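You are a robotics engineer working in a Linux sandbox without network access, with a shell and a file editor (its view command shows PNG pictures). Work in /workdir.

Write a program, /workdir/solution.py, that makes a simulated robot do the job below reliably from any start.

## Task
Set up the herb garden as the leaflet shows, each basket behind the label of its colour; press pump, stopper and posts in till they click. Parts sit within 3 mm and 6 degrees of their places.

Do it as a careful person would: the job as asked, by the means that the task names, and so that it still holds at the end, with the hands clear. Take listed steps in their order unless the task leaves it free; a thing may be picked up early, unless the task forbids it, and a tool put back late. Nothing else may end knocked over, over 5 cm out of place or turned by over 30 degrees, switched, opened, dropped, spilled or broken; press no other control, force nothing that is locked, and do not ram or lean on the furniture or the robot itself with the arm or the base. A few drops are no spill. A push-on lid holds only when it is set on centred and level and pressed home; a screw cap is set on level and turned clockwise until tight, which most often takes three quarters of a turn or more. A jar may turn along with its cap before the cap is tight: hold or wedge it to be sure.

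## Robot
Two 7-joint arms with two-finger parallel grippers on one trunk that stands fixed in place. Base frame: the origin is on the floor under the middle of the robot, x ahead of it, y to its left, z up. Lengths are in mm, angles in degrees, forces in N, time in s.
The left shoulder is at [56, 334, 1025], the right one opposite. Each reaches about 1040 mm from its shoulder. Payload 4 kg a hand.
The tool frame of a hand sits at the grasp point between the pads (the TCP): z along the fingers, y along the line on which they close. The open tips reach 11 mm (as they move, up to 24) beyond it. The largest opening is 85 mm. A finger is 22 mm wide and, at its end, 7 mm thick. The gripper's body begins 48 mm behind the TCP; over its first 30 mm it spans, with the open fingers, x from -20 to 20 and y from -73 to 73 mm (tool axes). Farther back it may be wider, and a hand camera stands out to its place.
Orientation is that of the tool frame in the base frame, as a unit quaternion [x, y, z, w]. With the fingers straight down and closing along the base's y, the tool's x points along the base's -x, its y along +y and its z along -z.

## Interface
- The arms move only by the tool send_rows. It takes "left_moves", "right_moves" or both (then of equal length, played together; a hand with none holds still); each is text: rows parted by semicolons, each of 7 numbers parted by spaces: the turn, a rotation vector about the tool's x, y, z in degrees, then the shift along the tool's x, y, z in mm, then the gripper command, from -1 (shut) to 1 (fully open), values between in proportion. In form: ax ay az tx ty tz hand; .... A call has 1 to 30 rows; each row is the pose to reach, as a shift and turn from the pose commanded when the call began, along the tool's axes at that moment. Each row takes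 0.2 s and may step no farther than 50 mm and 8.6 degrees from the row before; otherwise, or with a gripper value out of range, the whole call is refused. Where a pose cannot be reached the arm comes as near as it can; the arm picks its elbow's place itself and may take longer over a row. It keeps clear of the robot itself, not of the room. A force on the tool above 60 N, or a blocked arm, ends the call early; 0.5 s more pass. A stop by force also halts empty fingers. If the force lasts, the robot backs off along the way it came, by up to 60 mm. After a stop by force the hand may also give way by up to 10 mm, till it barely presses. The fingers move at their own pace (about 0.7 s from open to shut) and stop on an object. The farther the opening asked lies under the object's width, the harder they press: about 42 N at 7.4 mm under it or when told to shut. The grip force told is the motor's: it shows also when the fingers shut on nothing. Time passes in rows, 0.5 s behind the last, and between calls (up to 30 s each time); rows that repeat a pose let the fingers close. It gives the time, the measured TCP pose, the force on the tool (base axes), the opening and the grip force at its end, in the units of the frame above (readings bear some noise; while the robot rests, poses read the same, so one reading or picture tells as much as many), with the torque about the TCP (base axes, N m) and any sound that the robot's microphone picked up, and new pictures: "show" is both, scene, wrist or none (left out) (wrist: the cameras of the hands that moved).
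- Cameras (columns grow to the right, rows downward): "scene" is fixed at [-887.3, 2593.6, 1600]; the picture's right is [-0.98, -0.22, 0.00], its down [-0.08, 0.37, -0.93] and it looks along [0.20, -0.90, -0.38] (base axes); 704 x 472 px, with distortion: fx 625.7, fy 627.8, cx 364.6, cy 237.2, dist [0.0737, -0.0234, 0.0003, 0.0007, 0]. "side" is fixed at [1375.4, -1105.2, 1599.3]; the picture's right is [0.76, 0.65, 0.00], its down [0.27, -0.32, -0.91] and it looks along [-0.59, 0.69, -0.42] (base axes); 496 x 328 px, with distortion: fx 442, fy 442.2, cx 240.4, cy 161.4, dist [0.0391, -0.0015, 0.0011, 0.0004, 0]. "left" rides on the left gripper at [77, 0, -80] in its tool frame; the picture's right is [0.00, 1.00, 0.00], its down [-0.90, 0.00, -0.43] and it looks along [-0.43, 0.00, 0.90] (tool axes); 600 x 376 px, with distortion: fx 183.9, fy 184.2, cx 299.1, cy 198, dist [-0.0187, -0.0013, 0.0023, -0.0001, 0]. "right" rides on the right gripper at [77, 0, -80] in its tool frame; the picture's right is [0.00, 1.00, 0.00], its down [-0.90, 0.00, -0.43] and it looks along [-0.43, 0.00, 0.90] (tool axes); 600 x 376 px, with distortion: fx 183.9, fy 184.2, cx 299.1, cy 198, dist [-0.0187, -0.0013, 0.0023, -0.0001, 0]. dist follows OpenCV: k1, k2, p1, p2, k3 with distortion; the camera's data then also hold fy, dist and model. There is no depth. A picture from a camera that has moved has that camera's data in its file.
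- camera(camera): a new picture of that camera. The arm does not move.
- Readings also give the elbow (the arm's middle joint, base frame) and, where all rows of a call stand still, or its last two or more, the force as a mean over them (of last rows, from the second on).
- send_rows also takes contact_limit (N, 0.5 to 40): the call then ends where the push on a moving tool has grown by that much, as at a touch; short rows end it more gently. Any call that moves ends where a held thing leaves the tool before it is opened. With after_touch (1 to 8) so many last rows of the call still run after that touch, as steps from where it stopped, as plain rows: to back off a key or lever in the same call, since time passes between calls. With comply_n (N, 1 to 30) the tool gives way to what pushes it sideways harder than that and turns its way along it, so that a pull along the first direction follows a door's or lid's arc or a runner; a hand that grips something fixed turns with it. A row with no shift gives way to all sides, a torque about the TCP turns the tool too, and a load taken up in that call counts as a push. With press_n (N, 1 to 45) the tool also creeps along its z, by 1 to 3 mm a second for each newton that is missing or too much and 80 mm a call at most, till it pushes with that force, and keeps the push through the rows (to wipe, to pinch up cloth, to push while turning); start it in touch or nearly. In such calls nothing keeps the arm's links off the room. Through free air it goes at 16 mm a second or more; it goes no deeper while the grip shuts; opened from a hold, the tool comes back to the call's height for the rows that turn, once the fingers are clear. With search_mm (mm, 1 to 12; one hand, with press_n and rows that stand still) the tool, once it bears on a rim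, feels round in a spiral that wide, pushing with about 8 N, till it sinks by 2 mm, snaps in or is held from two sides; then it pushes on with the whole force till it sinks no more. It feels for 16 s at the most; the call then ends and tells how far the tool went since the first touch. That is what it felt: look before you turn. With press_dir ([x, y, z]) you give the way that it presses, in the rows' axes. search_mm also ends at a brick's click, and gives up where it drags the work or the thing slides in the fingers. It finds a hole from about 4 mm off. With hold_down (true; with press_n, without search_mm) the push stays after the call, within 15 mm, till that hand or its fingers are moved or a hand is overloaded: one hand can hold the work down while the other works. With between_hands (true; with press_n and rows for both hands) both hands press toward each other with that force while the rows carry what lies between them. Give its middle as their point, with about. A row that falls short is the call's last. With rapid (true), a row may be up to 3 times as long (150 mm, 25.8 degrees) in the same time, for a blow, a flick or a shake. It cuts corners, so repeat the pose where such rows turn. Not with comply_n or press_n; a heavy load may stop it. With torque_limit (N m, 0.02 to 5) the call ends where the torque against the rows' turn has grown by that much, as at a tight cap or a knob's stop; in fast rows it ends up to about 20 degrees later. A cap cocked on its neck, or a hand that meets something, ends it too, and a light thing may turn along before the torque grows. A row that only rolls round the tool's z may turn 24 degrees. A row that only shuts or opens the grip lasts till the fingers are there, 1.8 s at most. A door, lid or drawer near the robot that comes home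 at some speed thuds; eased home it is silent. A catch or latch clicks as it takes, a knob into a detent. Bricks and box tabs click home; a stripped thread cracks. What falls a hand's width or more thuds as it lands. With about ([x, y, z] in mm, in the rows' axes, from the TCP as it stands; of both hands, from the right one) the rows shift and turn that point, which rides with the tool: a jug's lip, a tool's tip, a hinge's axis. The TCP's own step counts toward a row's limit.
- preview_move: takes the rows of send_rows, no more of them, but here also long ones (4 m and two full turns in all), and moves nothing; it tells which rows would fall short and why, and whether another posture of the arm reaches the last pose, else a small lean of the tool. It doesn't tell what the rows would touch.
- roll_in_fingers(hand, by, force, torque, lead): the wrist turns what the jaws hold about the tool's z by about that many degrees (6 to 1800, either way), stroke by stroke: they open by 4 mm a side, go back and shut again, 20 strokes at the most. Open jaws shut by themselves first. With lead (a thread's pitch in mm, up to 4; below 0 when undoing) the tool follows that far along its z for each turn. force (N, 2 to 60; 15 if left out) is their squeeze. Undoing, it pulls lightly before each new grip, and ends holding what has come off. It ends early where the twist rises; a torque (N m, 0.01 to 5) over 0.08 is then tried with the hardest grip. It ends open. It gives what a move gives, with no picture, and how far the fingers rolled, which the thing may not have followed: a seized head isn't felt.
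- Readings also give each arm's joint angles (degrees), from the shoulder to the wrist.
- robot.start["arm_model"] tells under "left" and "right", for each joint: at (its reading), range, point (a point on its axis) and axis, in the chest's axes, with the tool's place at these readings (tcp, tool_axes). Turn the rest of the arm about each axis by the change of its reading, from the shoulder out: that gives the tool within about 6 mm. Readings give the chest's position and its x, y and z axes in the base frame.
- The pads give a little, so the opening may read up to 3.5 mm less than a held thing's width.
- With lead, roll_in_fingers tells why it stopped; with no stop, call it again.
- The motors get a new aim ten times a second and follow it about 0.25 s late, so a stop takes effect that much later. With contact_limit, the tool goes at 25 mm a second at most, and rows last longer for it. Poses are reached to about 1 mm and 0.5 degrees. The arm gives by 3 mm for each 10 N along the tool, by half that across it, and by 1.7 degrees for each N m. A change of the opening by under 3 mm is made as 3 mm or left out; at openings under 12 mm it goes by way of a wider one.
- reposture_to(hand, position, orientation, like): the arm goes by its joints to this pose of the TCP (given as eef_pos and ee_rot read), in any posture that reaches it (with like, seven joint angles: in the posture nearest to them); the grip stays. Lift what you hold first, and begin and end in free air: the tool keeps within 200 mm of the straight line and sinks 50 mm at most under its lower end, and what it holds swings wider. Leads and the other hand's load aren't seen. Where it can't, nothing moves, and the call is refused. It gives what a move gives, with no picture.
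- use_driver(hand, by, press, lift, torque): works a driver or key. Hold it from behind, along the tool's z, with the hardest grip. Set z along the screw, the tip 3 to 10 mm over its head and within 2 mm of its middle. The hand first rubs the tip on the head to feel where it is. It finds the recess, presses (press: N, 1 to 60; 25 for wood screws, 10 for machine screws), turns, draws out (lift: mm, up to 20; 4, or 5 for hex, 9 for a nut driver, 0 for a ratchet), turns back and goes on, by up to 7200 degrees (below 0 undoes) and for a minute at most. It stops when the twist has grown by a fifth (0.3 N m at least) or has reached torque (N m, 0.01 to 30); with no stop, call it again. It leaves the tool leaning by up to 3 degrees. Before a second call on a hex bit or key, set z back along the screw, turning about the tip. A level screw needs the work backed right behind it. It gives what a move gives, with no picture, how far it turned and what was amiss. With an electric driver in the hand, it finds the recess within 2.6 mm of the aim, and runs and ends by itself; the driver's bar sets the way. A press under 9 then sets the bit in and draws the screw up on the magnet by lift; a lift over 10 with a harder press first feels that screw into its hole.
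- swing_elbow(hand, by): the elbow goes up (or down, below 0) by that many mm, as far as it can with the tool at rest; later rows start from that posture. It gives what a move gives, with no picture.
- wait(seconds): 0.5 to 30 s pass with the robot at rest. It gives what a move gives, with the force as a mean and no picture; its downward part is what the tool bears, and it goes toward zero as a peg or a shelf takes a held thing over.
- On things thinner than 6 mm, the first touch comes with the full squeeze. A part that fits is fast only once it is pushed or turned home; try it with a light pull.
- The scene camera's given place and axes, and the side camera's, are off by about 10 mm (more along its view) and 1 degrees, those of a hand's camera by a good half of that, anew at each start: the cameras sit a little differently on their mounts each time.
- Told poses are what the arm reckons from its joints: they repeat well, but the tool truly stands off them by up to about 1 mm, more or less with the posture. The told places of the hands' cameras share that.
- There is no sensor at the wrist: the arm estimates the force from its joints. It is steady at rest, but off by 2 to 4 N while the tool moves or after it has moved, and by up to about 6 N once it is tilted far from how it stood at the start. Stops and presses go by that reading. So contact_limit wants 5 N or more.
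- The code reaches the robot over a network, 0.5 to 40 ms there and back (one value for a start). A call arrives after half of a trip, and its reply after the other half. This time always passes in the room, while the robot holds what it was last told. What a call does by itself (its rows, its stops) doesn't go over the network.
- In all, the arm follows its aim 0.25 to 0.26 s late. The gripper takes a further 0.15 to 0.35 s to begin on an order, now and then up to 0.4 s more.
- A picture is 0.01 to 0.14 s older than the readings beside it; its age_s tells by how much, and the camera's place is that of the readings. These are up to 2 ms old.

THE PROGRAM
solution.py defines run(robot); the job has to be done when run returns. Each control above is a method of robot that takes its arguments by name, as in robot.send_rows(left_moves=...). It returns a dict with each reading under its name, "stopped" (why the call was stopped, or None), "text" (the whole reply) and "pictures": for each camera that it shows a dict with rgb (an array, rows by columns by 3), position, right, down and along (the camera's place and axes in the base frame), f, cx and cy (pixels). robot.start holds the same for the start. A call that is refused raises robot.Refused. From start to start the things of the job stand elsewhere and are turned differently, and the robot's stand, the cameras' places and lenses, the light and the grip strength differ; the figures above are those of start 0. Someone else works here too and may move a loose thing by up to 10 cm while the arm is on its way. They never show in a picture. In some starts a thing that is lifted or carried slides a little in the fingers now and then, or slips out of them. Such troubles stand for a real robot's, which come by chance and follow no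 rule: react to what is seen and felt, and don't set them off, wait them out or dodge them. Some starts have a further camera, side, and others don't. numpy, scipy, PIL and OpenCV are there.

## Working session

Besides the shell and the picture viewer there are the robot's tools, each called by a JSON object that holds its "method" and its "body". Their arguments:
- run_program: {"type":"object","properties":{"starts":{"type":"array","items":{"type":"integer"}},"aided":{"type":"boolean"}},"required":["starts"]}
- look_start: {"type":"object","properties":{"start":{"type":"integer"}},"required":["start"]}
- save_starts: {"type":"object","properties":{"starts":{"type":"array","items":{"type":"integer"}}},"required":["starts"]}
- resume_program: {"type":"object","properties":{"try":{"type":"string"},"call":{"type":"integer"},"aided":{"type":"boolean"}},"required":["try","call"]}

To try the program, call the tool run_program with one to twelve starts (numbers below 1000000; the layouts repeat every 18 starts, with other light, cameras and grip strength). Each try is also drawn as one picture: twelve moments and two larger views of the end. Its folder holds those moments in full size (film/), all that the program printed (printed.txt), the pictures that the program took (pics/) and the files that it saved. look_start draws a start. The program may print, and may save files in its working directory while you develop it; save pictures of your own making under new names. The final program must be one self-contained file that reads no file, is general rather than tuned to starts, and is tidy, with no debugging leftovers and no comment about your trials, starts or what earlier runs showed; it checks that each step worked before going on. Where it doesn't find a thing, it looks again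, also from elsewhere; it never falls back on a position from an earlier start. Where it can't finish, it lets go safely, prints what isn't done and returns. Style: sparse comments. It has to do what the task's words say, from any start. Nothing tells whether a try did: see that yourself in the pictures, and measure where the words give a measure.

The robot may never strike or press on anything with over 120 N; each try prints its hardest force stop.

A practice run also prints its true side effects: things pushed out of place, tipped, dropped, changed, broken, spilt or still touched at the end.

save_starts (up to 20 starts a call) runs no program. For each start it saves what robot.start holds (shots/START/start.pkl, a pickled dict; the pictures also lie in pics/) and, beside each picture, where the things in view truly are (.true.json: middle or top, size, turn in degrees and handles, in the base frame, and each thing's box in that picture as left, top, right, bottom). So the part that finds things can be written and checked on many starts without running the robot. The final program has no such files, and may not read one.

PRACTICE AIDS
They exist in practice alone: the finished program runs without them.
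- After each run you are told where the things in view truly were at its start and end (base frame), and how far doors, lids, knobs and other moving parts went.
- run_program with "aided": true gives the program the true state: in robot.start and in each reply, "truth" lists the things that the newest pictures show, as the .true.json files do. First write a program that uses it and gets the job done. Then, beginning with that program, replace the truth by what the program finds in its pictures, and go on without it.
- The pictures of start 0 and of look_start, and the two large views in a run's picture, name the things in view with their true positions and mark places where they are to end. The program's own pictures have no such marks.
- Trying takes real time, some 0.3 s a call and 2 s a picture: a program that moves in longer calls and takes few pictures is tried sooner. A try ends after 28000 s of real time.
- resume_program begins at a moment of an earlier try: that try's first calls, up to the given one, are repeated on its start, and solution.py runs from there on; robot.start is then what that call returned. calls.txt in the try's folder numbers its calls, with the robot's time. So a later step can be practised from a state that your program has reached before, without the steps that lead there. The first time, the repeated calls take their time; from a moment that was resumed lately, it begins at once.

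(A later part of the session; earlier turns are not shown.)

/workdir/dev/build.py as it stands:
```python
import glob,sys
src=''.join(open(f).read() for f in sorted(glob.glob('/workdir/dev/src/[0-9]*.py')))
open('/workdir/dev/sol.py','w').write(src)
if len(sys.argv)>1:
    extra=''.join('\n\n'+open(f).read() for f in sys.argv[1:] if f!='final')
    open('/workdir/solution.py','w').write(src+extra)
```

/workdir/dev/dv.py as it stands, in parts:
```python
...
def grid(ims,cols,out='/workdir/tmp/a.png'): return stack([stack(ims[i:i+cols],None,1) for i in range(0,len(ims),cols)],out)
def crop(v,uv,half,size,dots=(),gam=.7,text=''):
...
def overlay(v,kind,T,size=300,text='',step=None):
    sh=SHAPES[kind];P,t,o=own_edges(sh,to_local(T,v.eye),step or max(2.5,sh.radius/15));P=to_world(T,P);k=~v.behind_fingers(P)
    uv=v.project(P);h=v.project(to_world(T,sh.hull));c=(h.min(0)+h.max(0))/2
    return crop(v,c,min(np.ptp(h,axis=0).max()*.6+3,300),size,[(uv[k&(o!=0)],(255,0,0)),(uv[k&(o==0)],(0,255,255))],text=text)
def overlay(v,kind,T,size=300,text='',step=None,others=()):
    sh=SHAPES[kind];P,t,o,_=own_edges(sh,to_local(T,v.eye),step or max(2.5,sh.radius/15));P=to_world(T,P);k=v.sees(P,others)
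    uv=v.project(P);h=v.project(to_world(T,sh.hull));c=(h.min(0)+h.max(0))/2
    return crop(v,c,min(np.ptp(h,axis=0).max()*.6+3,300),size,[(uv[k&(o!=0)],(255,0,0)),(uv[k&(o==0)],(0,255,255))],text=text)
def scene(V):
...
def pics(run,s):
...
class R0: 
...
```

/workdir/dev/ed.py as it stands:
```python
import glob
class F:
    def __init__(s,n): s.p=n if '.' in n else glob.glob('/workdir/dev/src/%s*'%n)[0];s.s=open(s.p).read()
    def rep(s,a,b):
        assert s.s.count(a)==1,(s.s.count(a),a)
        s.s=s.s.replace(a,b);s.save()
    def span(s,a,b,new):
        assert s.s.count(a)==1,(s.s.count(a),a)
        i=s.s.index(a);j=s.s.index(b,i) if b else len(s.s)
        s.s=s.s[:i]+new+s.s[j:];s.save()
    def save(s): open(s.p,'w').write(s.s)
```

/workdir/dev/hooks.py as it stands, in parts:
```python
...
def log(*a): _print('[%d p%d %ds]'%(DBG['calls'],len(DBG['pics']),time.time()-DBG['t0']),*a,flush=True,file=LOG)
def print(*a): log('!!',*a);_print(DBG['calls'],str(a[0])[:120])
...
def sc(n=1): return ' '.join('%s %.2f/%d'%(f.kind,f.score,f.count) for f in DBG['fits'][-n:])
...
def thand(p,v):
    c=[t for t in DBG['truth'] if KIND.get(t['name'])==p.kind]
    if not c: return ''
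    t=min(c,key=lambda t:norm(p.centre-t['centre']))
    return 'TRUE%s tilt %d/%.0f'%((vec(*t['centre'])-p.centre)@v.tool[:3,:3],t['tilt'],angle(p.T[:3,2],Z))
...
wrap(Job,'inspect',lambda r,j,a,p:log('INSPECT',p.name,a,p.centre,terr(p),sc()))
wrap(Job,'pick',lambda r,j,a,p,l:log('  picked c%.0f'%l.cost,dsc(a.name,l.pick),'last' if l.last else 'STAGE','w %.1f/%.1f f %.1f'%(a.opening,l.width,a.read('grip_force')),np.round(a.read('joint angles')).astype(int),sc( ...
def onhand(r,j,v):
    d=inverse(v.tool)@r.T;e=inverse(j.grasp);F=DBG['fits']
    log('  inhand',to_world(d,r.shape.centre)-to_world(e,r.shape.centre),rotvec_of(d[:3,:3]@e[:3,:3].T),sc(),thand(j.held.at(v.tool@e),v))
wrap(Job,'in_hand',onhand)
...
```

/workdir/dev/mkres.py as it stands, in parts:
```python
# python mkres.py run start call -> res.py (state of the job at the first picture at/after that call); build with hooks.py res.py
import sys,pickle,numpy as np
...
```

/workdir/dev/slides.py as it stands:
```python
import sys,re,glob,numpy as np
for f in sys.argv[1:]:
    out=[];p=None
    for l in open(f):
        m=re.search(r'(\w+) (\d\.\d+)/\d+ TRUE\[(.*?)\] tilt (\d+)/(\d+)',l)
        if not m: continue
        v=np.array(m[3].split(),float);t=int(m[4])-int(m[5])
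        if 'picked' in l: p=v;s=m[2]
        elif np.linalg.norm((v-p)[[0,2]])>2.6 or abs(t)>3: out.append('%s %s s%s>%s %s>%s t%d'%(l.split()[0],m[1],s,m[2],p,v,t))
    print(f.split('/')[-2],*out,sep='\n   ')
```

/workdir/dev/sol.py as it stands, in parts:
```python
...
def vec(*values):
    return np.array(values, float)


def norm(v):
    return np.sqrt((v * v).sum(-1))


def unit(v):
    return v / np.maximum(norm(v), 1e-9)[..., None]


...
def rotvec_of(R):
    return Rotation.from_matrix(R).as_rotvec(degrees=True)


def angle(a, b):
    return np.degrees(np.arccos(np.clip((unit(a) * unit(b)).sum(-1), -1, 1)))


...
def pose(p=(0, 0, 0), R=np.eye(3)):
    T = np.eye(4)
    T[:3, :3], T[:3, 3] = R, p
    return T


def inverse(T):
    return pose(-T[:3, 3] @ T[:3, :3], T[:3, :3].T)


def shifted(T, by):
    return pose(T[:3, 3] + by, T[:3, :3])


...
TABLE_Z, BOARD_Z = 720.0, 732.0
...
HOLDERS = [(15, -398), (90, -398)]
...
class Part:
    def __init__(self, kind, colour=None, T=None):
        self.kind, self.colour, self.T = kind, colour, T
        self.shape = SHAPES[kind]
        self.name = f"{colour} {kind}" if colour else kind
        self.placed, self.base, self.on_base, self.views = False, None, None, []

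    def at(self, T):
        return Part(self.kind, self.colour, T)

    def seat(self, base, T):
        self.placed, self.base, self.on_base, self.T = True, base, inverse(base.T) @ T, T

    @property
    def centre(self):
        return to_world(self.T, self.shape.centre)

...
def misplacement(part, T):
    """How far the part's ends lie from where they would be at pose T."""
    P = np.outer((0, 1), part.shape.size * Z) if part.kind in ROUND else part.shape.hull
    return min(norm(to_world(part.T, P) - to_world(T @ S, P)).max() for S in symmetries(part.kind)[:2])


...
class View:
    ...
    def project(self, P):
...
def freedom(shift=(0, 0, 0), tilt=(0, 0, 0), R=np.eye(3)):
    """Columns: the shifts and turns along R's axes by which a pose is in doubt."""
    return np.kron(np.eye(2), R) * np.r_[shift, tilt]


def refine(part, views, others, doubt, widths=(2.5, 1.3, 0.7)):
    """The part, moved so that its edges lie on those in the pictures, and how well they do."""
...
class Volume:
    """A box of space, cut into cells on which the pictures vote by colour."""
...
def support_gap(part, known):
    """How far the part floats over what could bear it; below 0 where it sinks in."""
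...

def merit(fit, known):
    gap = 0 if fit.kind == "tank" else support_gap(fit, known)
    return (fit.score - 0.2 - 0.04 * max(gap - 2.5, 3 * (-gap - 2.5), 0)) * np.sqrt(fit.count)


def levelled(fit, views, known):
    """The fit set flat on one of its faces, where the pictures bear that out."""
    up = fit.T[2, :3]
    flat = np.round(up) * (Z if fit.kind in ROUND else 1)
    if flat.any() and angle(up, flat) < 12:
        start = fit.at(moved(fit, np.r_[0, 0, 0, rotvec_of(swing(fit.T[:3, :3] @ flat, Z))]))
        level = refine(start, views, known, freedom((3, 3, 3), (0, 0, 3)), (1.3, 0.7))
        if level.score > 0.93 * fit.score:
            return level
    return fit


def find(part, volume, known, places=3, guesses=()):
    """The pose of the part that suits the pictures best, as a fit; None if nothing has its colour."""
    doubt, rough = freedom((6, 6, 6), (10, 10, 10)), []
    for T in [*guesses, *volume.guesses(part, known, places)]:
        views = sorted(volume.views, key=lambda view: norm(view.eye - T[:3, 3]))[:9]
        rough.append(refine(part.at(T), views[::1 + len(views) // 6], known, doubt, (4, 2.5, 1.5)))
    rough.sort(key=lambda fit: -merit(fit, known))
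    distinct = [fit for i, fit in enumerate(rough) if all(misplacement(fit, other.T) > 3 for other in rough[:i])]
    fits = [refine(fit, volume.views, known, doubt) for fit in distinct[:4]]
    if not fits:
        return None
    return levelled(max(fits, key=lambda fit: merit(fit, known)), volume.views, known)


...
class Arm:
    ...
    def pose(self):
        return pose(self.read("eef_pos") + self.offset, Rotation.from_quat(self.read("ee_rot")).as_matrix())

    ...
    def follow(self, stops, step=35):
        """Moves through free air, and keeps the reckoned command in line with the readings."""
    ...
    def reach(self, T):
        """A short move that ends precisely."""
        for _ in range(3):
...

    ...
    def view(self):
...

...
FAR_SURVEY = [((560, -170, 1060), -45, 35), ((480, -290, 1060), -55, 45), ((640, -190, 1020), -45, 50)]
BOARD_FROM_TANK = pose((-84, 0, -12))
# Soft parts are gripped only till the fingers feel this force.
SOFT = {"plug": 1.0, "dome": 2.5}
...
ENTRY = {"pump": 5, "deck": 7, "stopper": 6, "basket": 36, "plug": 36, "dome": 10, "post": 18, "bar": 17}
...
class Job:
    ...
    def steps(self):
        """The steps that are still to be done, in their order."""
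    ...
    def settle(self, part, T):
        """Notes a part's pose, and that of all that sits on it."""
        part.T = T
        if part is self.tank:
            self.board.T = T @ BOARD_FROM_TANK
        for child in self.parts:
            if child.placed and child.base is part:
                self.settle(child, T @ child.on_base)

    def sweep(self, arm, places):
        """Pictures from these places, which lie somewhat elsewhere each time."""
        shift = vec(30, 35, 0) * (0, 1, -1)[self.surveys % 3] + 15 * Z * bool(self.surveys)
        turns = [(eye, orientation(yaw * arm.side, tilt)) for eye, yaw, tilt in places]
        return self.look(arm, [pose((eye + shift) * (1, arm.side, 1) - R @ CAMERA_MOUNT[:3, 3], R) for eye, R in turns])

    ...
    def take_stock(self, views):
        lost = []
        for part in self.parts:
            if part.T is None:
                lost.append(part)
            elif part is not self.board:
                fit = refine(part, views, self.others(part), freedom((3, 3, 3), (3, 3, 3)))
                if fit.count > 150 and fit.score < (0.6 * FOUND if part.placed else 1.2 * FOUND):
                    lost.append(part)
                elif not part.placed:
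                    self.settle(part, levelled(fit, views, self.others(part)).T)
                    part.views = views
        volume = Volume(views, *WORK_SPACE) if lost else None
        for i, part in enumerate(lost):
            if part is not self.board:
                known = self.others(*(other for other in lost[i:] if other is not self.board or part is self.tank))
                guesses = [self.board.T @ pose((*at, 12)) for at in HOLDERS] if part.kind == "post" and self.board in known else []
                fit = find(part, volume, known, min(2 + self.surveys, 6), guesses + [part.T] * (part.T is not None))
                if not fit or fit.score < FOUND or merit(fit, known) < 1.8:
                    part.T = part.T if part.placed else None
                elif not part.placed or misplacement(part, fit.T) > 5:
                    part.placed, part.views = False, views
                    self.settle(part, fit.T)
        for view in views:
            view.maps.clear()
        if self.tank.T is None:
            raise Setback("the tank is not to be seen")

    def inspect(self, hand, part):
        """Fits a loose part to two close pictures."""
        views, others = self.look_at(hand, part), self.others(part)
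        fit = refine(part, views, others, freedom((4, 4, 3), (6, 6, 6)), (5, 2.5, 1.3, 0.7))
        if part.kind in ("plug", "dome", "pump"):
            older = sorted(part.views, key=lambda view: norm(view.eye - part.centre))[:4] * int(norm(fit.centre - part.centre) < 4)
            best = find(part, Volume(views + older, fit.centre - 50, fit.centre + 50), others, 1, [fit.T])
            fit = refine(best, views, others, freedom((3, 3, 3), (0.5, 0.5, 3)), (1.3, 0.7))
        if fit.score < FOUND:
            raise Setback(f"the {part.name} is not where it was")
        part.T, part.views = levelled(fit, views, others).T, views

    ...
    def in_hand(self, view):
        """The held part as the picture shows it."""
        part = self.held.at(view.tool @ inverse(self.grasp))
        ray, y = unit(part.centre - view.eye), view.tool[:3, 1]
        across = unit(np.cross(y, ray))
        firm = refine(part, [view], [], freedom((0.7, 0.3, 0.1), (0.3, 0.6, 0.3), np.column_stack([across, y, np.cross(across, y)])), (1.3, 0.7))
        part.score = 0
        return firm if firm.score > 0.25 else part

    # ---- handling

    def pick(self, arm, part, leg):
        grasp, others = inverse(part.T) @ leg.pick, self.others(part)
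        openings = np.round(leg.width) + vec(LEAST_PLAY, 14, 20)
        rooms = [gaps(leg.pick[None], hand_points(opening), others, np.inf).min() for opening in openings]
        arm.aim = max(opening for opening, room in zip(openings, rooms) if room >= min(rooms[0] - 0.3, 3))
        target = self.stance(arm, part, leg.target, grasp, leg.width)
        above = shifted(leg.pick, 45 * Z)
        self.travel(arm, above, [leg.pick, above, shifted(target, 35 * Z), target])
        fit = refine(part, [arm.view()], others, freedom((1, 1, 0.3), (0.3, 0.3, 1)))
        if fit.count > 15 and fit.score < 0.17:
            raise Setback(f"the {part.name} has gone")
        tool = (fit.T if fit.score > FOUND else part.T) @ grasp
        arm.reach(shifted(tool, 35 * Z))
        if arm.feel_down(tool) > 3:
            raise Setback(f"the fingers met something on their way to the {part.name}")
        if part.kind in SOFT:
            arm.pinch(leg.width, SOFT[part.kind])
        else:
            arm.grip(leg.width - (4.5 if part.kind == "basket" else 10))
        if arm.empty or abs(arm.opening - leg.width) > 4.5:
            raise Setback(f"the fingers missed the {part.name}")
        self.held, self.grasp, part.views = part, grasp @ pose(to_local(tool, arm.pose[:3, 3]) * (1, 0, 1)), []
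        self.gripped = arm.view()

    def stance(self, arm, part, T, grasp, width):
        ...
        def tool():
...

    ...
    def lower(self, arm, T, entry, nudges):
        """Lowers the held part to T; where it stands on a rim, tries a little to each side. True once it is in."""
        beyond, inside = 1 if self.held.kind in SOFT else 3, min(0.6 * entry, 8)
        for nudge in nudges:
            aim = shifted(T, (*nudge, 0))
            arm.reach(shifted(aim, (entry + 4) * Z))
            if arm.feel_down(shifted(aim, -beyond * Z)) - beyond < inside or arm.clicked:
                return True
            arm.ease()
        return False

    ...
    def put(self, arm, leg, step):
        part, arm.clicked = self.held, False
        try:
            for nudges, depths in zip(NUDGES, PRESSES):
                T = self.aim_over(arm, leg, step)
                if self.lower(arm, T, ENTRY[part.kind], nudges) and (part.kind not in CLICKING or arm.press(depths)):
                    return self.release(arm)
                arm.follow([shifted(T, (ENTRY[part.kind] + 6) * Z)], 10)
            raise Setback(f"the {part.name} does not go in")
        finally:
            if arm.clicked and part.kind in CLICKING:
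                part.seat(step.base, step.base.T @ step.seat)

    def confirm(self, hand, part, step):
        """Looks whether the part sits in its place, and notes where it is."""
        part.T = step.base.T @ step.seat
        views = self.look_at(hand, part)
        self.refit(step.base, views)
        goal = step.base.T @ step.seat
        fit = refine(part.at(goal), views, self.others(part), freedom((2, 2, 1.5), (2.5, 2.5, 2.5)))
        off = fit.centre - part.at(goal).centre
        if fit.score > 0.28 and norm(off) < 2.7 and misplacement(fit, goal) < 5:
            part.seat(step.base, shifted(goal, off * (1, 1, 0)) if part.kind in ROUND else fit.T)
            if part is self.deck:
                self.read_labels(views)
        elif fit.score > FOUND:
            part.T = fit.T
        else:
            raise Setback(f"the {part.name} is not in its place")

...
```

View /workdir/tmp/a.png

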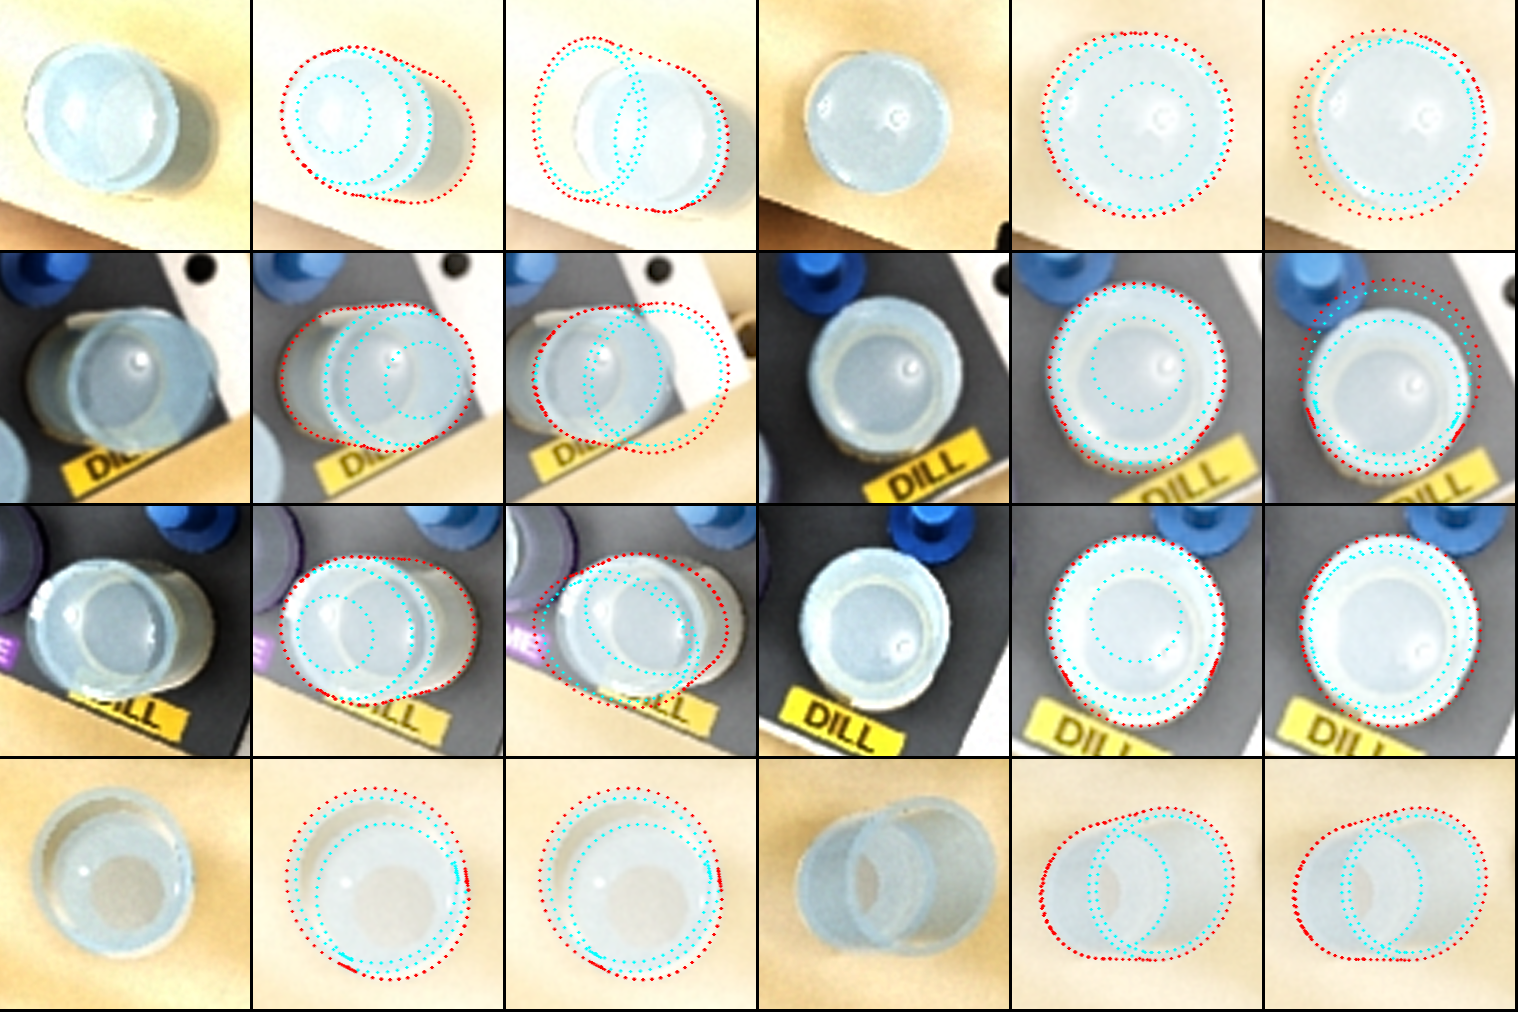

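```bash
cd /workdir/runs; for s in 12 15; do grep -v -E " bear|grip " 032_start$s/log.txt | grep -B3 -A9 "left the fingers" | cut -c1-200; echo =====; done; grep -h -E "stock|end cpu|reposture" 032_start{31,12,15}/log.txt | cut -c1-250; python ../dev/slides.py 032_start*/log.txt
```

```text
[146 p38 317s]    down left -0.4 xy [ 0.2 -0.2] load [-1.3  0.   2.5] w 70.6 
[149 p39 323s]   picked c18 tilt40 tw-30 d553 last w 50.0/50.0 f 43.9 [-20  62 -31  83  24   6  17] deck 0.00/0 TRUE[ 0.3 -0.7  0.4] tilt 0/0
[151 p39 327s]    stop stopped in row 6 (left hand): the held thing left the tool; the commanded pose is now the measured one heard None
[151 p39 327s] !! deck: it has left the fingers
[189 p50 382s] stock [] [] steps left 14 
[195 p52 396s] INSPECT deck left [762.8 282.3 746.8] err[-1.2 -0.7  0.8] tilt 0/0 yaw -117.6/-117 deck 0.64/1056
[202 p53 408s]    down left -0.0 xy [ 0.1 -0.4] load [ 0.2  0.1 -0.1] w 70.6 
[205 p54 414s]   picked c18 tilt40 tw-30 d552 last w 50.0/50.0 f 43.6 [-20  62 -30  84  18   5  23] deck 0.00/0 TRUE[ 0.2 -0.3  0. ] tilt 0/0
[208 p55 422s]   inhand [ 0. -0.  0.] [ 0. -0. -0.] deck 0.00/0 TRUE[ 1.1 -1.7  2.2] tilt 2/0
[208 p55 422s]   over tilt40 tw37 d659 [ 48  62  28  56   1  32 -42] tank 0.00/0 err[-0.5 -0.8  0.7] tilt 0/0 yaw -90.1/-90
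[211 p55 431s]    down left 4.1 xy [-0.4 -0.1] load [-0.5  0.1  3.4] w 50.0 
[223 p57 450s]   CONFIRM deck True [ 0.6  1.  -0.1] mis 1.3 deck 0.63/1041 err[-1.3 -0.8  0.9] tilt 0/0 yaw -90.1/-90
[229 p59 458s] INSPECT stopper right [638.  121.3 743.1] err[-1.  -0.7  0.1] tilt 0/0 stopper 0.82/186
--
[633 p138 1212s]    down left 0.1 xy [0. 0.] load [-0.3 -0.4  1. ] w 64.4 
[636 p139 1219s]   picked c15 tilt39 tw41 d584 last w 43.9/44.0 f 43.5 [ 20  69 -40  76  26  14  30] bar 0.81/522 TRUE[0.7 0.6 0.9] tilt 0/0
[638 p139 1226s]    stop stopped in row 15 (right hand): the held thing left the tool; the commanded pose is now the measured one heard thud
[638 p139 1226s] !! bar: it has left the fingers
[675 p150 1275s] stock [] [] steps left 1 
[681 p152 1289s] INSPECT bar right [602.5 146.2 740.6] err[-0.5 -0.8  0.6] tilt 0/0 yaw -93.9/86 bar 0.88/1247
[686 p153 1296s]    down left -0.1 xy [0.1 0.1] load [ 0.4 -0.1  0.3] w 64.1 
[689 p154 1303s]   picked c16 tilt40 tw58 d599 last w 43.9/44.0 f 45.9 [  7  71 -44  72   9  26  60] bar 0.83/520 TRUE[0.7 0.2 1.5] tilt 0/0
[692 p155 1313s]   inhand [-0.1 -0.1 -0.1] [ 0.1 -0.  -0.1] bar 0.74/446 TRUE[0.8 0.4 1.7] tilt 0/0
[692 p155 1313s]   over tilt40 tw84 d713 [ -3  70 -48  24   5  83  77] tank 0.22/19 err[-0.2 -0.9  0.9] tilt 0/0 yaw -90.1/-90
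[694 p155 1319s]    down left 3.0 xy [0.4 0.2] load [-0.2 -1.1  4.7] w 43.9 
[704 p157 1336s]   CONFIRM bar True [-0.6  0.5 -0.4] mis 1.1 bar 0.77/1394 err[-1.  -1.   0.1] tilt 0/0 yaw -90.3/90
[737 p168 1378s] stock [] [] steps left 0 
=====
[432 p97 905s]    down left 0.1 xy [ 0.3 -0.4] load [-0.6 -0.1  0.6] w 65.2 
[443 p98 930s]   picked c14 tilt11 tw-33 d671 last w 43.9/44.6 f 3.3 [-17  66  -1  50  -4  54 -32] dome 0.85/133 TRUE[-0.6 -1.4  0.1] tilt 17/16
[445 p98 933s]    stop stopped in row 1 (right hand): the held thing left the tool; the commanded pose is now the measured one heard None
[445 p98 933s] !! dome: it has left the fingers
[500 p114 996s] stock [] [] steps left 4 
[506 p116 1014s] INSPECT dome right [ 756.1 -519.3  740.2] err[-0.9 -1.3 -0.8] tilt 15/17 dome 0.72/219
[511 p117 1022s]    down left -0.1 xy [-0.4  0.2] load [ 1.   1.4 -0.1] w 65.2 
[518 p118 1037s]   picked c13 tilt11 tw-33 d664 last w 43.2/44.6 f 6.2 [-13  65  11  52 -18  53 -24] dome 0.85/132 TRUE[-0.9 -0.8 -0.8] tilt 17/16
[522 p119 1050s]   inhand [-0.7  0.  -0.6] [0.1 0.1 0. ] dome 0.64/182 TRUE[ 1.  -0.9 -0.3] tilt 2/0
[522 p119 1050s]   over tilt19 tw32 d630 [  8  52 -10  62  -4  48  34] tank 0.69/88 deck 0.65/219 basket 0.74/19 err[-0.2 -1.7  0.2] tilt 0/0
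[524 p119 1055s]    down left 1.2 xy [0.2 0.1] load [-0.2 -0.3  2.1] w 43.2 
[533 p121 1067s]   CONFIRM dome True [0.4 0.2 0.3] mis 0.6 dome 0.91/193 err[-0.9 -1.3  0.4] tilt 1/0
[539 p123 1077s] INSPECT post right [ 684.2 -464.5  801.3] err[-0.8 -1.5  0.3] tilt 0/0 post 0.64/300
=====
[3 p0 6s]    reposture left [-50.  30. -35.  90.  35.  55.  17.] -> [-74.  16. -49.  95.   6.  61.  24.] 
[6 p0 12s]    reposture right [-50.  30. -35.  90.  35.  55.  17.] -> [-73.  17. -49.  94.   7.  61.  24.] 
[56 p16 130s] stock [] [] steps left 15 {'left': (array([-2.5, -2.8, -2. ,  0.1,  0.1, -0.1]), array([0.9, 0.9, 0.9]), np.False_), 'right': (array([ 2.9,  1.8, -3.5,  0.2, -0. ,  0.4]), array([0.9, 0.9, 0.8]), np.False_)}
[519 p108 1065s]    reposture left [   2.   30.  -35.   90.   35.   55. -130.] -> [  19.   29.    3.   69.   26.   93. -112.] 
[594 p129 1174s] stock [] [] steps left 0 
[596 p129 1182s] end cpu 96 rss 553
[3 p0 11s]    reposture left [-50.  30. -35.  90.  35.  55.  17.] -> [-73.  17. -49.  94.   7.  62.  24.] 
[6 p0 21s]    reposture right [-50.  30. -35.  90.  35.  55.  17.] -> [-73.  17. -48.  94.   6.  61.  25.] 
[65 p19 142s] stock ['dome LOST'] [] steps left 15 {'left': (array([-5. , -2.5, 15.3,  0.1,  0.3,  0.2]), array([0.9, 0.8, 0.8]), np.True_), 'right': (array([-5.1, -6.4,  1.5, -0.5, -0.1, -0.7]), array([1. , 0.9, 0.9]), np.False_)}
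[98 p30 209s] stock [] [] steps left 15 
[189 p50 382s] stock [] [] steps left 14 
[675 p150 1275s] stock [] [] steps left 1 
[737 p168 1378s] stock [] [] steps left 0 
[739 p168 1386s] end cpu 118 rss 601
[3 p0 11s]    reposture left [-50.  30. -35.  90.  35.  55.  17.] -> [-73.  16. -49.  95.   6.  61.  24.] 
[6 p0 18s]    reposture right [-50.  30. -35.  90.  35.  55.  17.] -> [-73.  17. -49.  94.   7.  61.  24.] 
[56 p16 143s] stock [] [] steps left 15 {'left': (array([-4.1, -4.1, -1.1,  0.2,  0.6, -0.2]), array([1.1, 1.1, 1.2]), np.False_), 'right': (array([ 3.5,  5.3, -4.8,  0. , -0.5, -0.5]), array([0.9, 0.9, 0.9]), np.False_)}
[500 p114 996s] stock [] [] steps left 4 
[670 p154 1298s] stock [] ['OFF stopper [ 785.8 -131.1  805. ] 4'] steps left 0 
[672 p154 1307s] end cpu 136 rss 639
032_start12
032_start15
032_start28
   [245 basket s0.75>0.53 [ 0.2  1.8 -0.5]>[-3.3  2.   3.8] t3
   [612 dome s0.32>0.28 [-4.2  0.4  5.7]>[-3.4  1.4  5. ] t-165
   [705 dome s0.55>0.46 [ 0.1  1.4 -2.5]>[-0.5  1.6 -2. ] t-161
032_start31
```

```bash
cd /workdir/dev; grep -v -E " bear|grip " ../runs/032_start28/log.txt | awk -F'[][ ]' '$2>236 && $2<262' | cut -c1-200; cat > t_slide.py <<'E'
from dv import *
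def firm(part,view,d=(0.7,0.3,0.1),t=(0.3,0.6,0.3),w=(1.3,.7)):
    ray,y=unit(part.centre-view.eye),view.tool[:3,1];ac=unit(np.cross(y,ray))
    return refine(part,[view],[],freedom(d,t,np.column_stack([ac,y,np.cross(ac,y)])),w)
R={}
for a in sys.argv[1:]:
  run,s=map(int,a.split(':'));V=pics(run,s)
  for i,v in enumerate(V):
    if v.tag!='aim_over' or (s==12 and v.hand=='left'): continue
    out=[]
    for fake in (0,5.5):
        p=v.held.at(shifted(v.held.T,fake*Z))
        F=[firm(p,v)]+[firm(p.at(shifted(p.T,-k*Z)),v,(1,.3,.7),(.5,2,.5),(2,1.3,.7)) for k in (0,3,6,9)]
        b=max(F[1:],key=lambda f:f.score)
        out.append((F[0].score,b.score,(b.centre-v.held.centre)[2],norm((b.centre-v.held.centre)[:2]),angle(b.T[:3,2],p.T[:3,2])))
    R.setdefault(p.kind,[]).append((a,i,*out))
for k,L in R.items():
    print(k)
    for a,i,o,f in L: print('  %s p%d'%(a,i),'| %.2f>%.2f z%.1f xy%.1f t%.0f'%o,'| %.2f>%.2f z%.1f xy%.1f t%.0f'%f)
E
python t_slide.py 32:28 32:31 32:15 29:7 | cut -c1-100
```

```text
[239 p55 537s]    down left -0.7 xy [-0.1  0.1] load [1.  1.9 0.8] w 56.8 
[242 p56 544s]   picked c12 tilt19 tw0 d628 last w 35.6/36.8 f 19.7 [  3  60 -24  64  31  42 -18] basket 0.75/226 TRUE[ 0.2  1.8 -0.5] tilt 1/0
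[245 p57 551s]   inhand [ 0.4 -0.1  0.3] [ 0.  -0.6  0. ] basket 0.53/230 TRUE[-3.3  2.   3.8] tilt 3/0
[245 p57 551s]   over tilt20 tw-10 d648 [ 16  56 -24  54  30  55 -25] tank 0.72/96 deck 0.65/246 err[-0.3  1.9  0.2] tilt 0/0 yaw -89.8/-90
[248 p57 563s]    down left 7.6 xy [0.5 0.3] load [-0.7 -0.2  0. ] w 35.6 STOP
[257 p59 575s]   CONFIRM yellow basket True [0.5 0.  0.1] mis 0.6 basket 0.76/354 err[-0.1  1.7  0.5] tilt 1/0
pump
  32:28 p20 | 0.57>0.60 z0.1 xy1.0 t1 | 0.13>0.61 z1.2 xy1.5 t1
  32:28 p25 | 0.72>0.75 z1.4 xy0.7 t1 | 0.66>0.78 z2.5 xy1.0 t1
  32:31 p20 | 0.69>0.78 z-0.3 xy1.4 t1 | 0.33>0.77 z-0.3 xy1.4 t1
  32:15 p20 | 0.48>0.52 z0.2 xy0.2 t2 | 0.14>0.52 z1.2 xy0.7 t2
  32:15 p25 | 0.68>0.80 z-2.8 xy0.3 t1 | 0.58>0.79 z-3.1 xy0.3 t1
  29:7 p20 | 0.66>0.83 z-2.4 xy0.8 t1 | 0.50>0.82 z-2.7 xy0.9 t1
deck
  32:28 p30 | 0.78>0.78 z0.4 xy0.8 t1 | 0.62>0.78 z0.6 xy0.8 t1
  32:31 p25 | 0.67>0.66 z0.1 xy0.1 t1 | 0.46>0.68 z0.3 xy0.1 t1
  32:15 p30 | 0.71>0.71 z-0.7 xy0.1 t1 | 0.49>0.72 z0.5 xy0.5 t1
  29:7 p25 | 0.56>0.56 z0.1 xy0.4 t0 | 0.27>0.56 z0.1 xy0.4 t0
  29:7 p30 | 0.63>0.63 z0.2 xy0.1 t1 | 0.46>0.63 z0.0 xy0.1 t0
stopper
  32:28 p37 | 0.62>0.62 z-0.1 xy0.2 t1 | 0.39>0.62 z-0.5 xy0.2 t1
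  32:31 p32 | 0.48>0.51 z-0.2 xy0.1 t2 | 0.35>0.53 z-0.6 xy0.0 t2
  32:15 p37 | 0.53>0.56 z-8.6 xy1.5 t2 | 0.37>0.55 z2.0 xy1.2 t1
  29:7 p37 | 0.35>0.43 z-8.4 xy2.1 t1 | 0.41>0.40 z-0.5 xy0.6 t3
basket
  32:28 p42 | 0.69>0.69 z1.2 xy0.4 t0 | 0.52>0.69 z0.8 xy0.4 t0
  32:28 p49 | 0.64>0.66 z-1.2 xy0.7 t2 | 0.45>0.66 z-1.4 xy0.8 t2
  32:28 p56 | 0.53>0.66 z-4.7 xy1.4 t3 | 0.39>0.66 z-3.4 xy0.9 t2
  32:31 p37 | 0.71>0.71 z-1.0 xy0.3 t1 | 0.51>0.71 z0.5 xy0.2 t1
  32:31 p44 | 0.68>0.68 z1.3 xy0.5 t0 | 0.56>0.68 z1.0 xy0.6 t0
  32:31 p51 | 0.75>0.75 z0.6 xy0.3 t0 | 0.56>0.75 z0.4 xy0.4 t0
  32:15 p42 | 0.62>0.65 z-1.6 xy1.0 t2 | 0.44>0.65 z-2.0 xy1.1 t2
  32:15 p49 | 0.66>0.68 z-1.3 xy0.7 t2 | 0.46>0.68 z-1.6 xy0.8 t2
  32:15 p56 | 0.55>0.56 z0.4 xy0.3 t0 | 0.49>0.56 z-1.7 xy0.5 t0
  29:7 p42 | 0.65>0.70 z2.0 xy0.1 t1 | 0.54>0.70 z1.8 xy0.1 t1
  29:7 p49 | 0.64>0.68 z1.6 xy1.0 t1 | 0.52>0.68 z1.4 xy1.0 t1
  29:7 p56 | 0.53>0.59 z-8.6 xy1.0 t2 | 0.49>0.53 z2.3 xy0.6 t0
plug
  32:28 p63 | 0.29>0.33 z0.1 xy0.1 t1 | 0.22>0.34 z-0.4 xy0.1 t1
  32:28 p70 | 0.49>0.49 z0.2 xy0.2 t0 | 0.43>0.49 z2.3 xy0.6 t1
  32:28 p77 | 0.58>0.62 z0.6 xy0.1 t1 | 0.59>0.65 z4.9 xy1.0 t2
  32:31 p58 | 0.35>0.36 z0.0 xy0.2 t0 | 0.25>0.35 z-0.4 xy0.1 t0
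  32:31 p65 | 0.41>0.48 z-3.0 xy0.2 t0 | 0.30>0.49 z-3.5 xy0.2 t0
  32:31 p72 | 0.67>0.67 z0.0 xy0.2 t0 | 0.39>0.67 z-0.3 xy0.4 t0
  32:15 p63 | 0.50>0.50 z0.1 xy0.3 t0 | 0.39>0.50 z-0.3 xy0.4 t0
  32:15 p70 | 0.62>0.63 z0.1 xy0.1 t0 | 0.56>0.64 z4.7 xy1.5 t2
  32:15 p77 | 0.60>0.59 z0.1 xy0.0 t1 | 0.49>0.64 z2.2 xy1.0 t1
  29:7 p63 | 0.62>0.63 z0.2 xy0.3 t0 | 0.55>0.66 z2.4 xy0.5 t1
  29:7 p70 | 0.59>0.62 z0.3 xy0.6 t0 | 0.53>0.64 z2.5 xy0.2 t1
  29:7 p77 | 0.44>0.58 z-2.4 xy0.5 t3 | 0.30>0.57 z-1.2 xy0.4 t3
  29:7 p82 | 0.59>0.61 z0.4 xy0.9 t1 | 0.63>0.64 z4.5 xy1.9 t0
dome
  32:28 p84 | 0.47>0.51 z1.1 xy0.6 t0 | 0.18>0.52 z1.5 xy0.9 t0
  32:28 p91 | 0.60>0.70 z1.5 xy0.1 t0 | 0.40>0.70 z1.8 xy0.3 t1
  32:28 p118 | 0.74>0.76 z-0.3 xy0.1 t0 | 0.51>0.76 z-0.4 xy0.1 t0
  32:28 p123 | 0.24>0.38 z-8.2 xy0.2 t1 | 0.07>0.37 z-5.7 xy0.8 t4
  32:28 p128 | 0.28>0.55 z-10.1 xy2.3 t0 | 0.27>0.44 z6.7 xy2.9 t2
  32:28 p152 | 0.46>0.68 z-5.9 xy0.5 t4 | 0.57>0.67 z-5.1 xy0.3 t5
  32:31 p79 | 0.50>0.56 z1.0 xy0.2 t1 | 0.27>0.55 z0.9 xy0.2 t1
  32:31 p86 | 0.56>0.57 z0.4 xy0.5 t1 | 0.24>0.58 z1.0 xy0.9 t1
  32:31 p93 | 0.74>0.76 z0.4 xy0.4 t0 | 0.33>0.75 z0.3 xy0.4 t0
  32:15 p84 | 0.79>0.79 z0.1 xy0.5 t0 | 0.40>0.79 z0.0 xy0.5 t0
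  32:15 p91 | 0.78>0.79 z0.5 xy0.1 t0 | 0.46>0.79 z0.4 xy0.2 t0
  32:15 p118 | 0.64>0.65 z0.1 xy0.9 t1 | 0.42>0.65 z-0.1 xy1.0 t1
  29:7 p89 | 0.50>0.50 z0.1 xy0.2 t0 | 0.25>0.51 z0.0 xy0.3 t0
  29:7 p96 | 0.71>0.73 z0.5 xy0.2 t0 | 0.31>0.72 z0.4 xy0.2 t0
  29:7 p103 | 0.88>0.89 z-0.4 xy0.2 t1 | 0.36>0.89 z-0.5 xy0.2 t1
post
  32:31 p100 | 0.65>0.64 z0.3 xy0.1 t0 | 0.53>0.65 z2.4 xy0.1 t0
  32:31 p105 | 0.54>0.56 z0.3 xy0.1 t0 | 0.56>0.59 z2.6 xy0.3 t0
  32:15 p125 | 0.51>0.52 z0.3 xy0.1 t0 | 0.55>0.55 z2.7 xy0.2 t0
  32:15 p130 | 0.70>0.73 z-2.6 xy0.5 t1 | 0.65>0.73 z-3.0 xy0.6 t1
  29:7 p110 | 0.67>0.68 z0.7 xy0.1 t0 | 0.59>0.69 z2.8 xy0.1 t0
  29:7 p115 | 0.65>0.72 z-5.8 xy1.0 t1 | 0.59>0.66 z-0.2 xy0.3 t0
bar
  32:31 p110 | 0.87>0.87 z-0.1 xy0.5 t0 | 0.63>0.87 z-0.3 xy0.5 t0
  32:15 p135 | 0.85>0.85 z0.1 xy0.1 t0 | 0.66>0.85 z-0.2 xy0.1 t0
  29:7 p120 | 0.81>0.82 z0.1 xy0.2 t0 | 0.60>0.81 z-0.2 xy0.2 t0
  29:7 p127 | 0.82>0.82 z-0.1 xy0.2 t0 | 0.54>0.82 z-0.3 xy0.2 t0
```

```bash
cd /workdir/dev; python - <<'E'
from ed import F
f=F('55')
f.span('def merit(fit, known):','def levelled','''def merit(fit, known, slack=2.5):
    gap = 0 if fit.kind == "tank" else support_gap(fit, known)
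    return (fit.score - 0.2 - 0.04 * max(gap - slack, 2 * (-gap - slack), 0)) * np.sqrt(fit.count)


''')
f.span('    rough.sort(key=lambda fit: -merit(fit, known))',None,'''    rough.sort(key=lambda fit: -merit(fit, known, 4))
    distinct = [fit for i, fit in enumerate(rough) if all(misplacement(fit, other.T) > 3 for other in rough[:i])]
    fits = [levelled(refine(fit, volume.views, known, doubt), volume.views, known) for fit in distinct[:4]]
    return max(fits, key=lambda fit: merit(fit, known), default=None)
''')
f=F('20')
f.rep('''    def seat(self, base, T):
        self.placed, self.base, self.on_base, self.T = True, base, inverse(base.T) @ T, T

''','')
f=F('80')
f.rep('''            self.board.T = T @ BOARD_FROM_TANK
''','''            self.board.T = shifted(T, (TABLE_Z - T[2, 3]) * Z) @ BOARD_FROM_TANK
''')
f.rep("BOARD_FROM_TANK = pose((-84, 0, -12))","BOARD_FROM_TANK = pose(-84 * X)")
f.rep('''    def sweep(self''','''    def seat(self, part, base, T):
        part.placed, part.base, part.on_base = True, base, inverse(base.T) @ T
        self.settle(part, T)

    def sockets(self, part):
        """The poses in which a holder or a free seat would keep the part."""
        poses = [step.base.T @ step.seat for step in self.steps() if step.kind == part.kind and step.base.T is not None]
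        return poses + [self.board.T @ pose((*at, 12)) for at in HOLDERS if part.kind == "post" and self.board.T is not None]

    def sweep(self''')
f.rep('''                guesses = [self.board.T @ pose((*at, 12)) for at in HOLDERS] if part.kind == "post" and self.board in known else []
                fit = find(part, volume, known, min(2 + self.surveys, 6), guesses + [part.T] * (part.T is not None))
''','''                fit = find(part, volume, known, min(2 + self.surveys, 6), self.sockets(part) + [part.T] * (part.T is not None))
''')
f.rep('''            best = find(part, Volume(views + older, fit.centre - 50, fit.centre + 50), others, 1, [fit.T])
''','''            guesses = [fit.T] + [T for T in self.sockets(part) if norm(part.at(T).centre - fit.centre) < 30]
            best = find(part, Volume(views + older, fit.centre - 50, fit.centre + 50), others, 1, guesses)
''')
f.rep("part.seat(step.base, step.base.T @ step.seat)","self.seat(part, step.base, step.base.T @ step.seat)")
f.rep("part.seat(step.base, shifted(goal","self.seat(part, step.base, shifted(goal")
f.span('''        """The held part as the picture shows it."""''','    # ---- handling','''        """The held part as the picture shows it: where it was gripped or, if that fits far better, slid down."""
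        part = self.held.at(view.tool @ inverse(self.grasp))
        y = view.tool[:3, 1]
        across = unit(np.cross(y, part.centre - view.eye))
        axes = np.column_stack([across, y, np.cross(across, y)])
        firm = refine(part, [view], [], freedom((0.7, 0.3, 0.1), (0.3, 0.6, 0.3), axes), (1.3, 0.7))
        slid = max((refine(part.at(shifted(part.T, -drop * Z)), [view], [], freedom((1.5, 0.3, 1), (0.5, 3, 0.5), axes), (2, 1.3, 0.7))
                    for drop in (2, 5, 8)), key=lambda fit: fit.score)
        if slid.score > max(firm.score + 0.14, 0.45):
            return slid
        return firm if firm.score > 0.25 else part

''')
f.rep('''        self.gripped = arm.view()
''','')
f.rep("beyond, inside = 1 if self.held.kind in SOFT else 3, min(0.6 * entry, 8)","beyond = 1.5 if self.held.kind in SOFT else 4")
f.rep("arm.reach(shifted(aim, (entry + 4) * Z))","arm.reach(shifted(aim, (entry + 8) * Z))")
f.rep("- beyond < inside or arm.clicked","- beyond < 0.6 * entry or arm.clicked")
f.rep("arm.follow([shifted(T, (ENTRY[part.kind] + 6) * Z)], 10)","arm.follow([shifted(T, (ENTRY[part.kind] + 10) * Z)], 10)")
f=F('20')
f.rep("self.placed, self.base, self.on_base, self.views = False, None, None, []","self.placed, self.base, self.on_base, self.views, self.score = False, None, None, [], 0")
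f=F('hooks.py')
f.rep(",sc(),thand(p.at(j.gripped.tool@inverse(j.grasp)),j.gripped)))",",sc()))")
f.rep("rotvec_of(d[:3,:3]@e[:3,:3].T),sc(),","rotvec_of(d[:3,:3]@e[:3,:3].T),'%.2f'%F[-4].score,'SLID %.2f'%r.score if any(r is f for f in F[-3:]) else '',")
E
cat > t_insp.py <<'E'
from dv import *
# replays every inspect of soft parts / pump of some runs
class J(Job):
    def look_at(s,h,p): return s.V
for a in sys.argv[1:]:
    run,s=map(int,a.split(':'));V=pics(run,s)
    L=[l for l in open(f'/workdir/runs/{run:03d}_start{s}/log.txt') if 'INSPECT' in l and l.split()[4] in('dome','plug','pump')]
    for l in L:
        i=int(l.split()[1][1:])-2;kind=l.split()[4];c=vec(*map(float,l.split('[')[2].split(']')[0].split()))
        j=J(R0);j.V=V[i:i+2];P=V[i+1].parts;d=min([p for p in P if p.kind==kind],key=lambda p:norm(p.centre-c))
        j.parts=P;j.tank,j.board,j.deck=[[p for p in P if p.kind==k][0] for k in('tank','board','deck')];j.baskets=[p for p in P if p.kind=='basket'];j.board.T[2,3]=720
        t=min([p for p in scene(j.V) if p.kind==kind],key=lambda p:norm(p.centre-c))
        try: j.inspect('left',d)
        except Setback as e: print(a,i,e);continue
        e=d.centre-t.centre;dt=angle(d.T[:3,2],Z)
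        if norm(e)>2.6 or abs(dt-t.truth['tilt'])>3: print(a,i,kind,e,'%.0f/%d'%(dt,t.truth['tilt']),flush=True)
    print(a,len(L))
E
python build.py; (python t_insp.py 32:28 32:31 29:7 > ../tmp/p1.txt 2>&1 &  sleep 4; python t_insp.py 32:15 32:12 29:35 29:24 30:35 > ../tmp/p2.txt 2>&1; wait); cat ../tmp/p1.txt ../tmp/p2.txt
```

```text
32:28 124 dome [ 0.16  2.66 -0.84] 0/0
32:28 13
32:31 7
29:7 8
32:15 9
32:12 7
29:35 9
29:24 7
30:35 7 dome [ -0.63   1.29 -11.31] 0/180
30:35 3
```

```bash
cd /workdir/dev; cat > t_28.py <<'E'
from dv import *
ims=[]
for run,s,i in ((30,35,7),(32,28,119),(32,28,129)):
    V=pics(run,s)
    views=V[i:i+2];S=scene(views);known=views[0].parts
    d=max([p for p in known if p.kind=='dome'],key=lambda p:p.centre[2]);oth=[p for p in known if p is not d]
    t=min([p for p in S if p.kind=='dome'],key=lambda p:norm(p.centre-d.centre));print(run,s,i,d.centre,t.truth['centre'],t.truth['tilt'])
    F=[]
    for T in (d.T,pose((*d.centre[:2],804.5))):
        r=refine(d.at(T),views,oth,freedom((6,6,6),(10,10,10)),(4,2.5,1.5));f=levelled(refine(r,views,oth,freedom((6,6,6),(10,10,10))),views,oth);F.append(f)
        print('  ',f.centre,'%3.0f'%angle(f.T[:3,2],Z),'%.2f/%d gap %.1f merit %.1f'%(f.score,f.count,support_gap(f,oth),merit(f,oth)),[(o.kind,round(support_gap(f,[o]),1)) for o in oth if support_gap(f,[o])<3])
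    for v in views: ims+=[crop(v,v.project(t.centre),38,250,gam=1.2),overlay(v,'dome',F[0].T,250),overlay(v,'dome',F[1].T,250)]
grid(ims,6)
E
python t_28.py
```

```text
30 35 7 [738.13 -28.13 829.01] [739.0, -29.0, 831.0] 180
   [738.79 -27.71 828.87] 180 0.49/226 gap -0.9 merit 4.3 [('basket', np.float64(1.1)), ('plug', np.float64(-0.9))]
   [738.39 -27.67 819.69]   0 0.55/182 gap 0.0 merit 4.7 [('basket', np.float64(0.9)), ('plug', np.float64(0.0))]
32 28 119 [740.4  -29.14 830.92] [740.0, -30.0, 831.0] 180
   [739.64 -30.19 831.43] 180 0.60/231 gap -0.0 merit 6.0 [('basket', np.float64(2.0)), ('plug', np.float64(-0.0))]
   [738.68 -28.62 818.49]   9 0.39/225 gap -1.7 merit 2.8 [('tank', np.float64(2.0)), ('deck', np.float64(-1.7)), ('basket', np.float64(-1.3)), ('plug', np.float64(1.7))]
32 28 129 [740.34 -28.83 829.94] [740.0, -29.0, 819.0] 0
   [737.32 -31.59 818.16] 162 0.38/170 gap -7.1 merit -2.5 [('tank', np.float64(2.3)), ('deck', np.float64(0.1)), ('basket', np.float64(-2.3)), ('plug', np.float64(-7.1))]
   [739.09 -28.79 819.68]   0 0.81/182 gap -0.2 merit 8.2 [('deck', np.float64(2.8)), ('basket', np.float64(-0.2)), ('plug', np.float64(1.7))]
```

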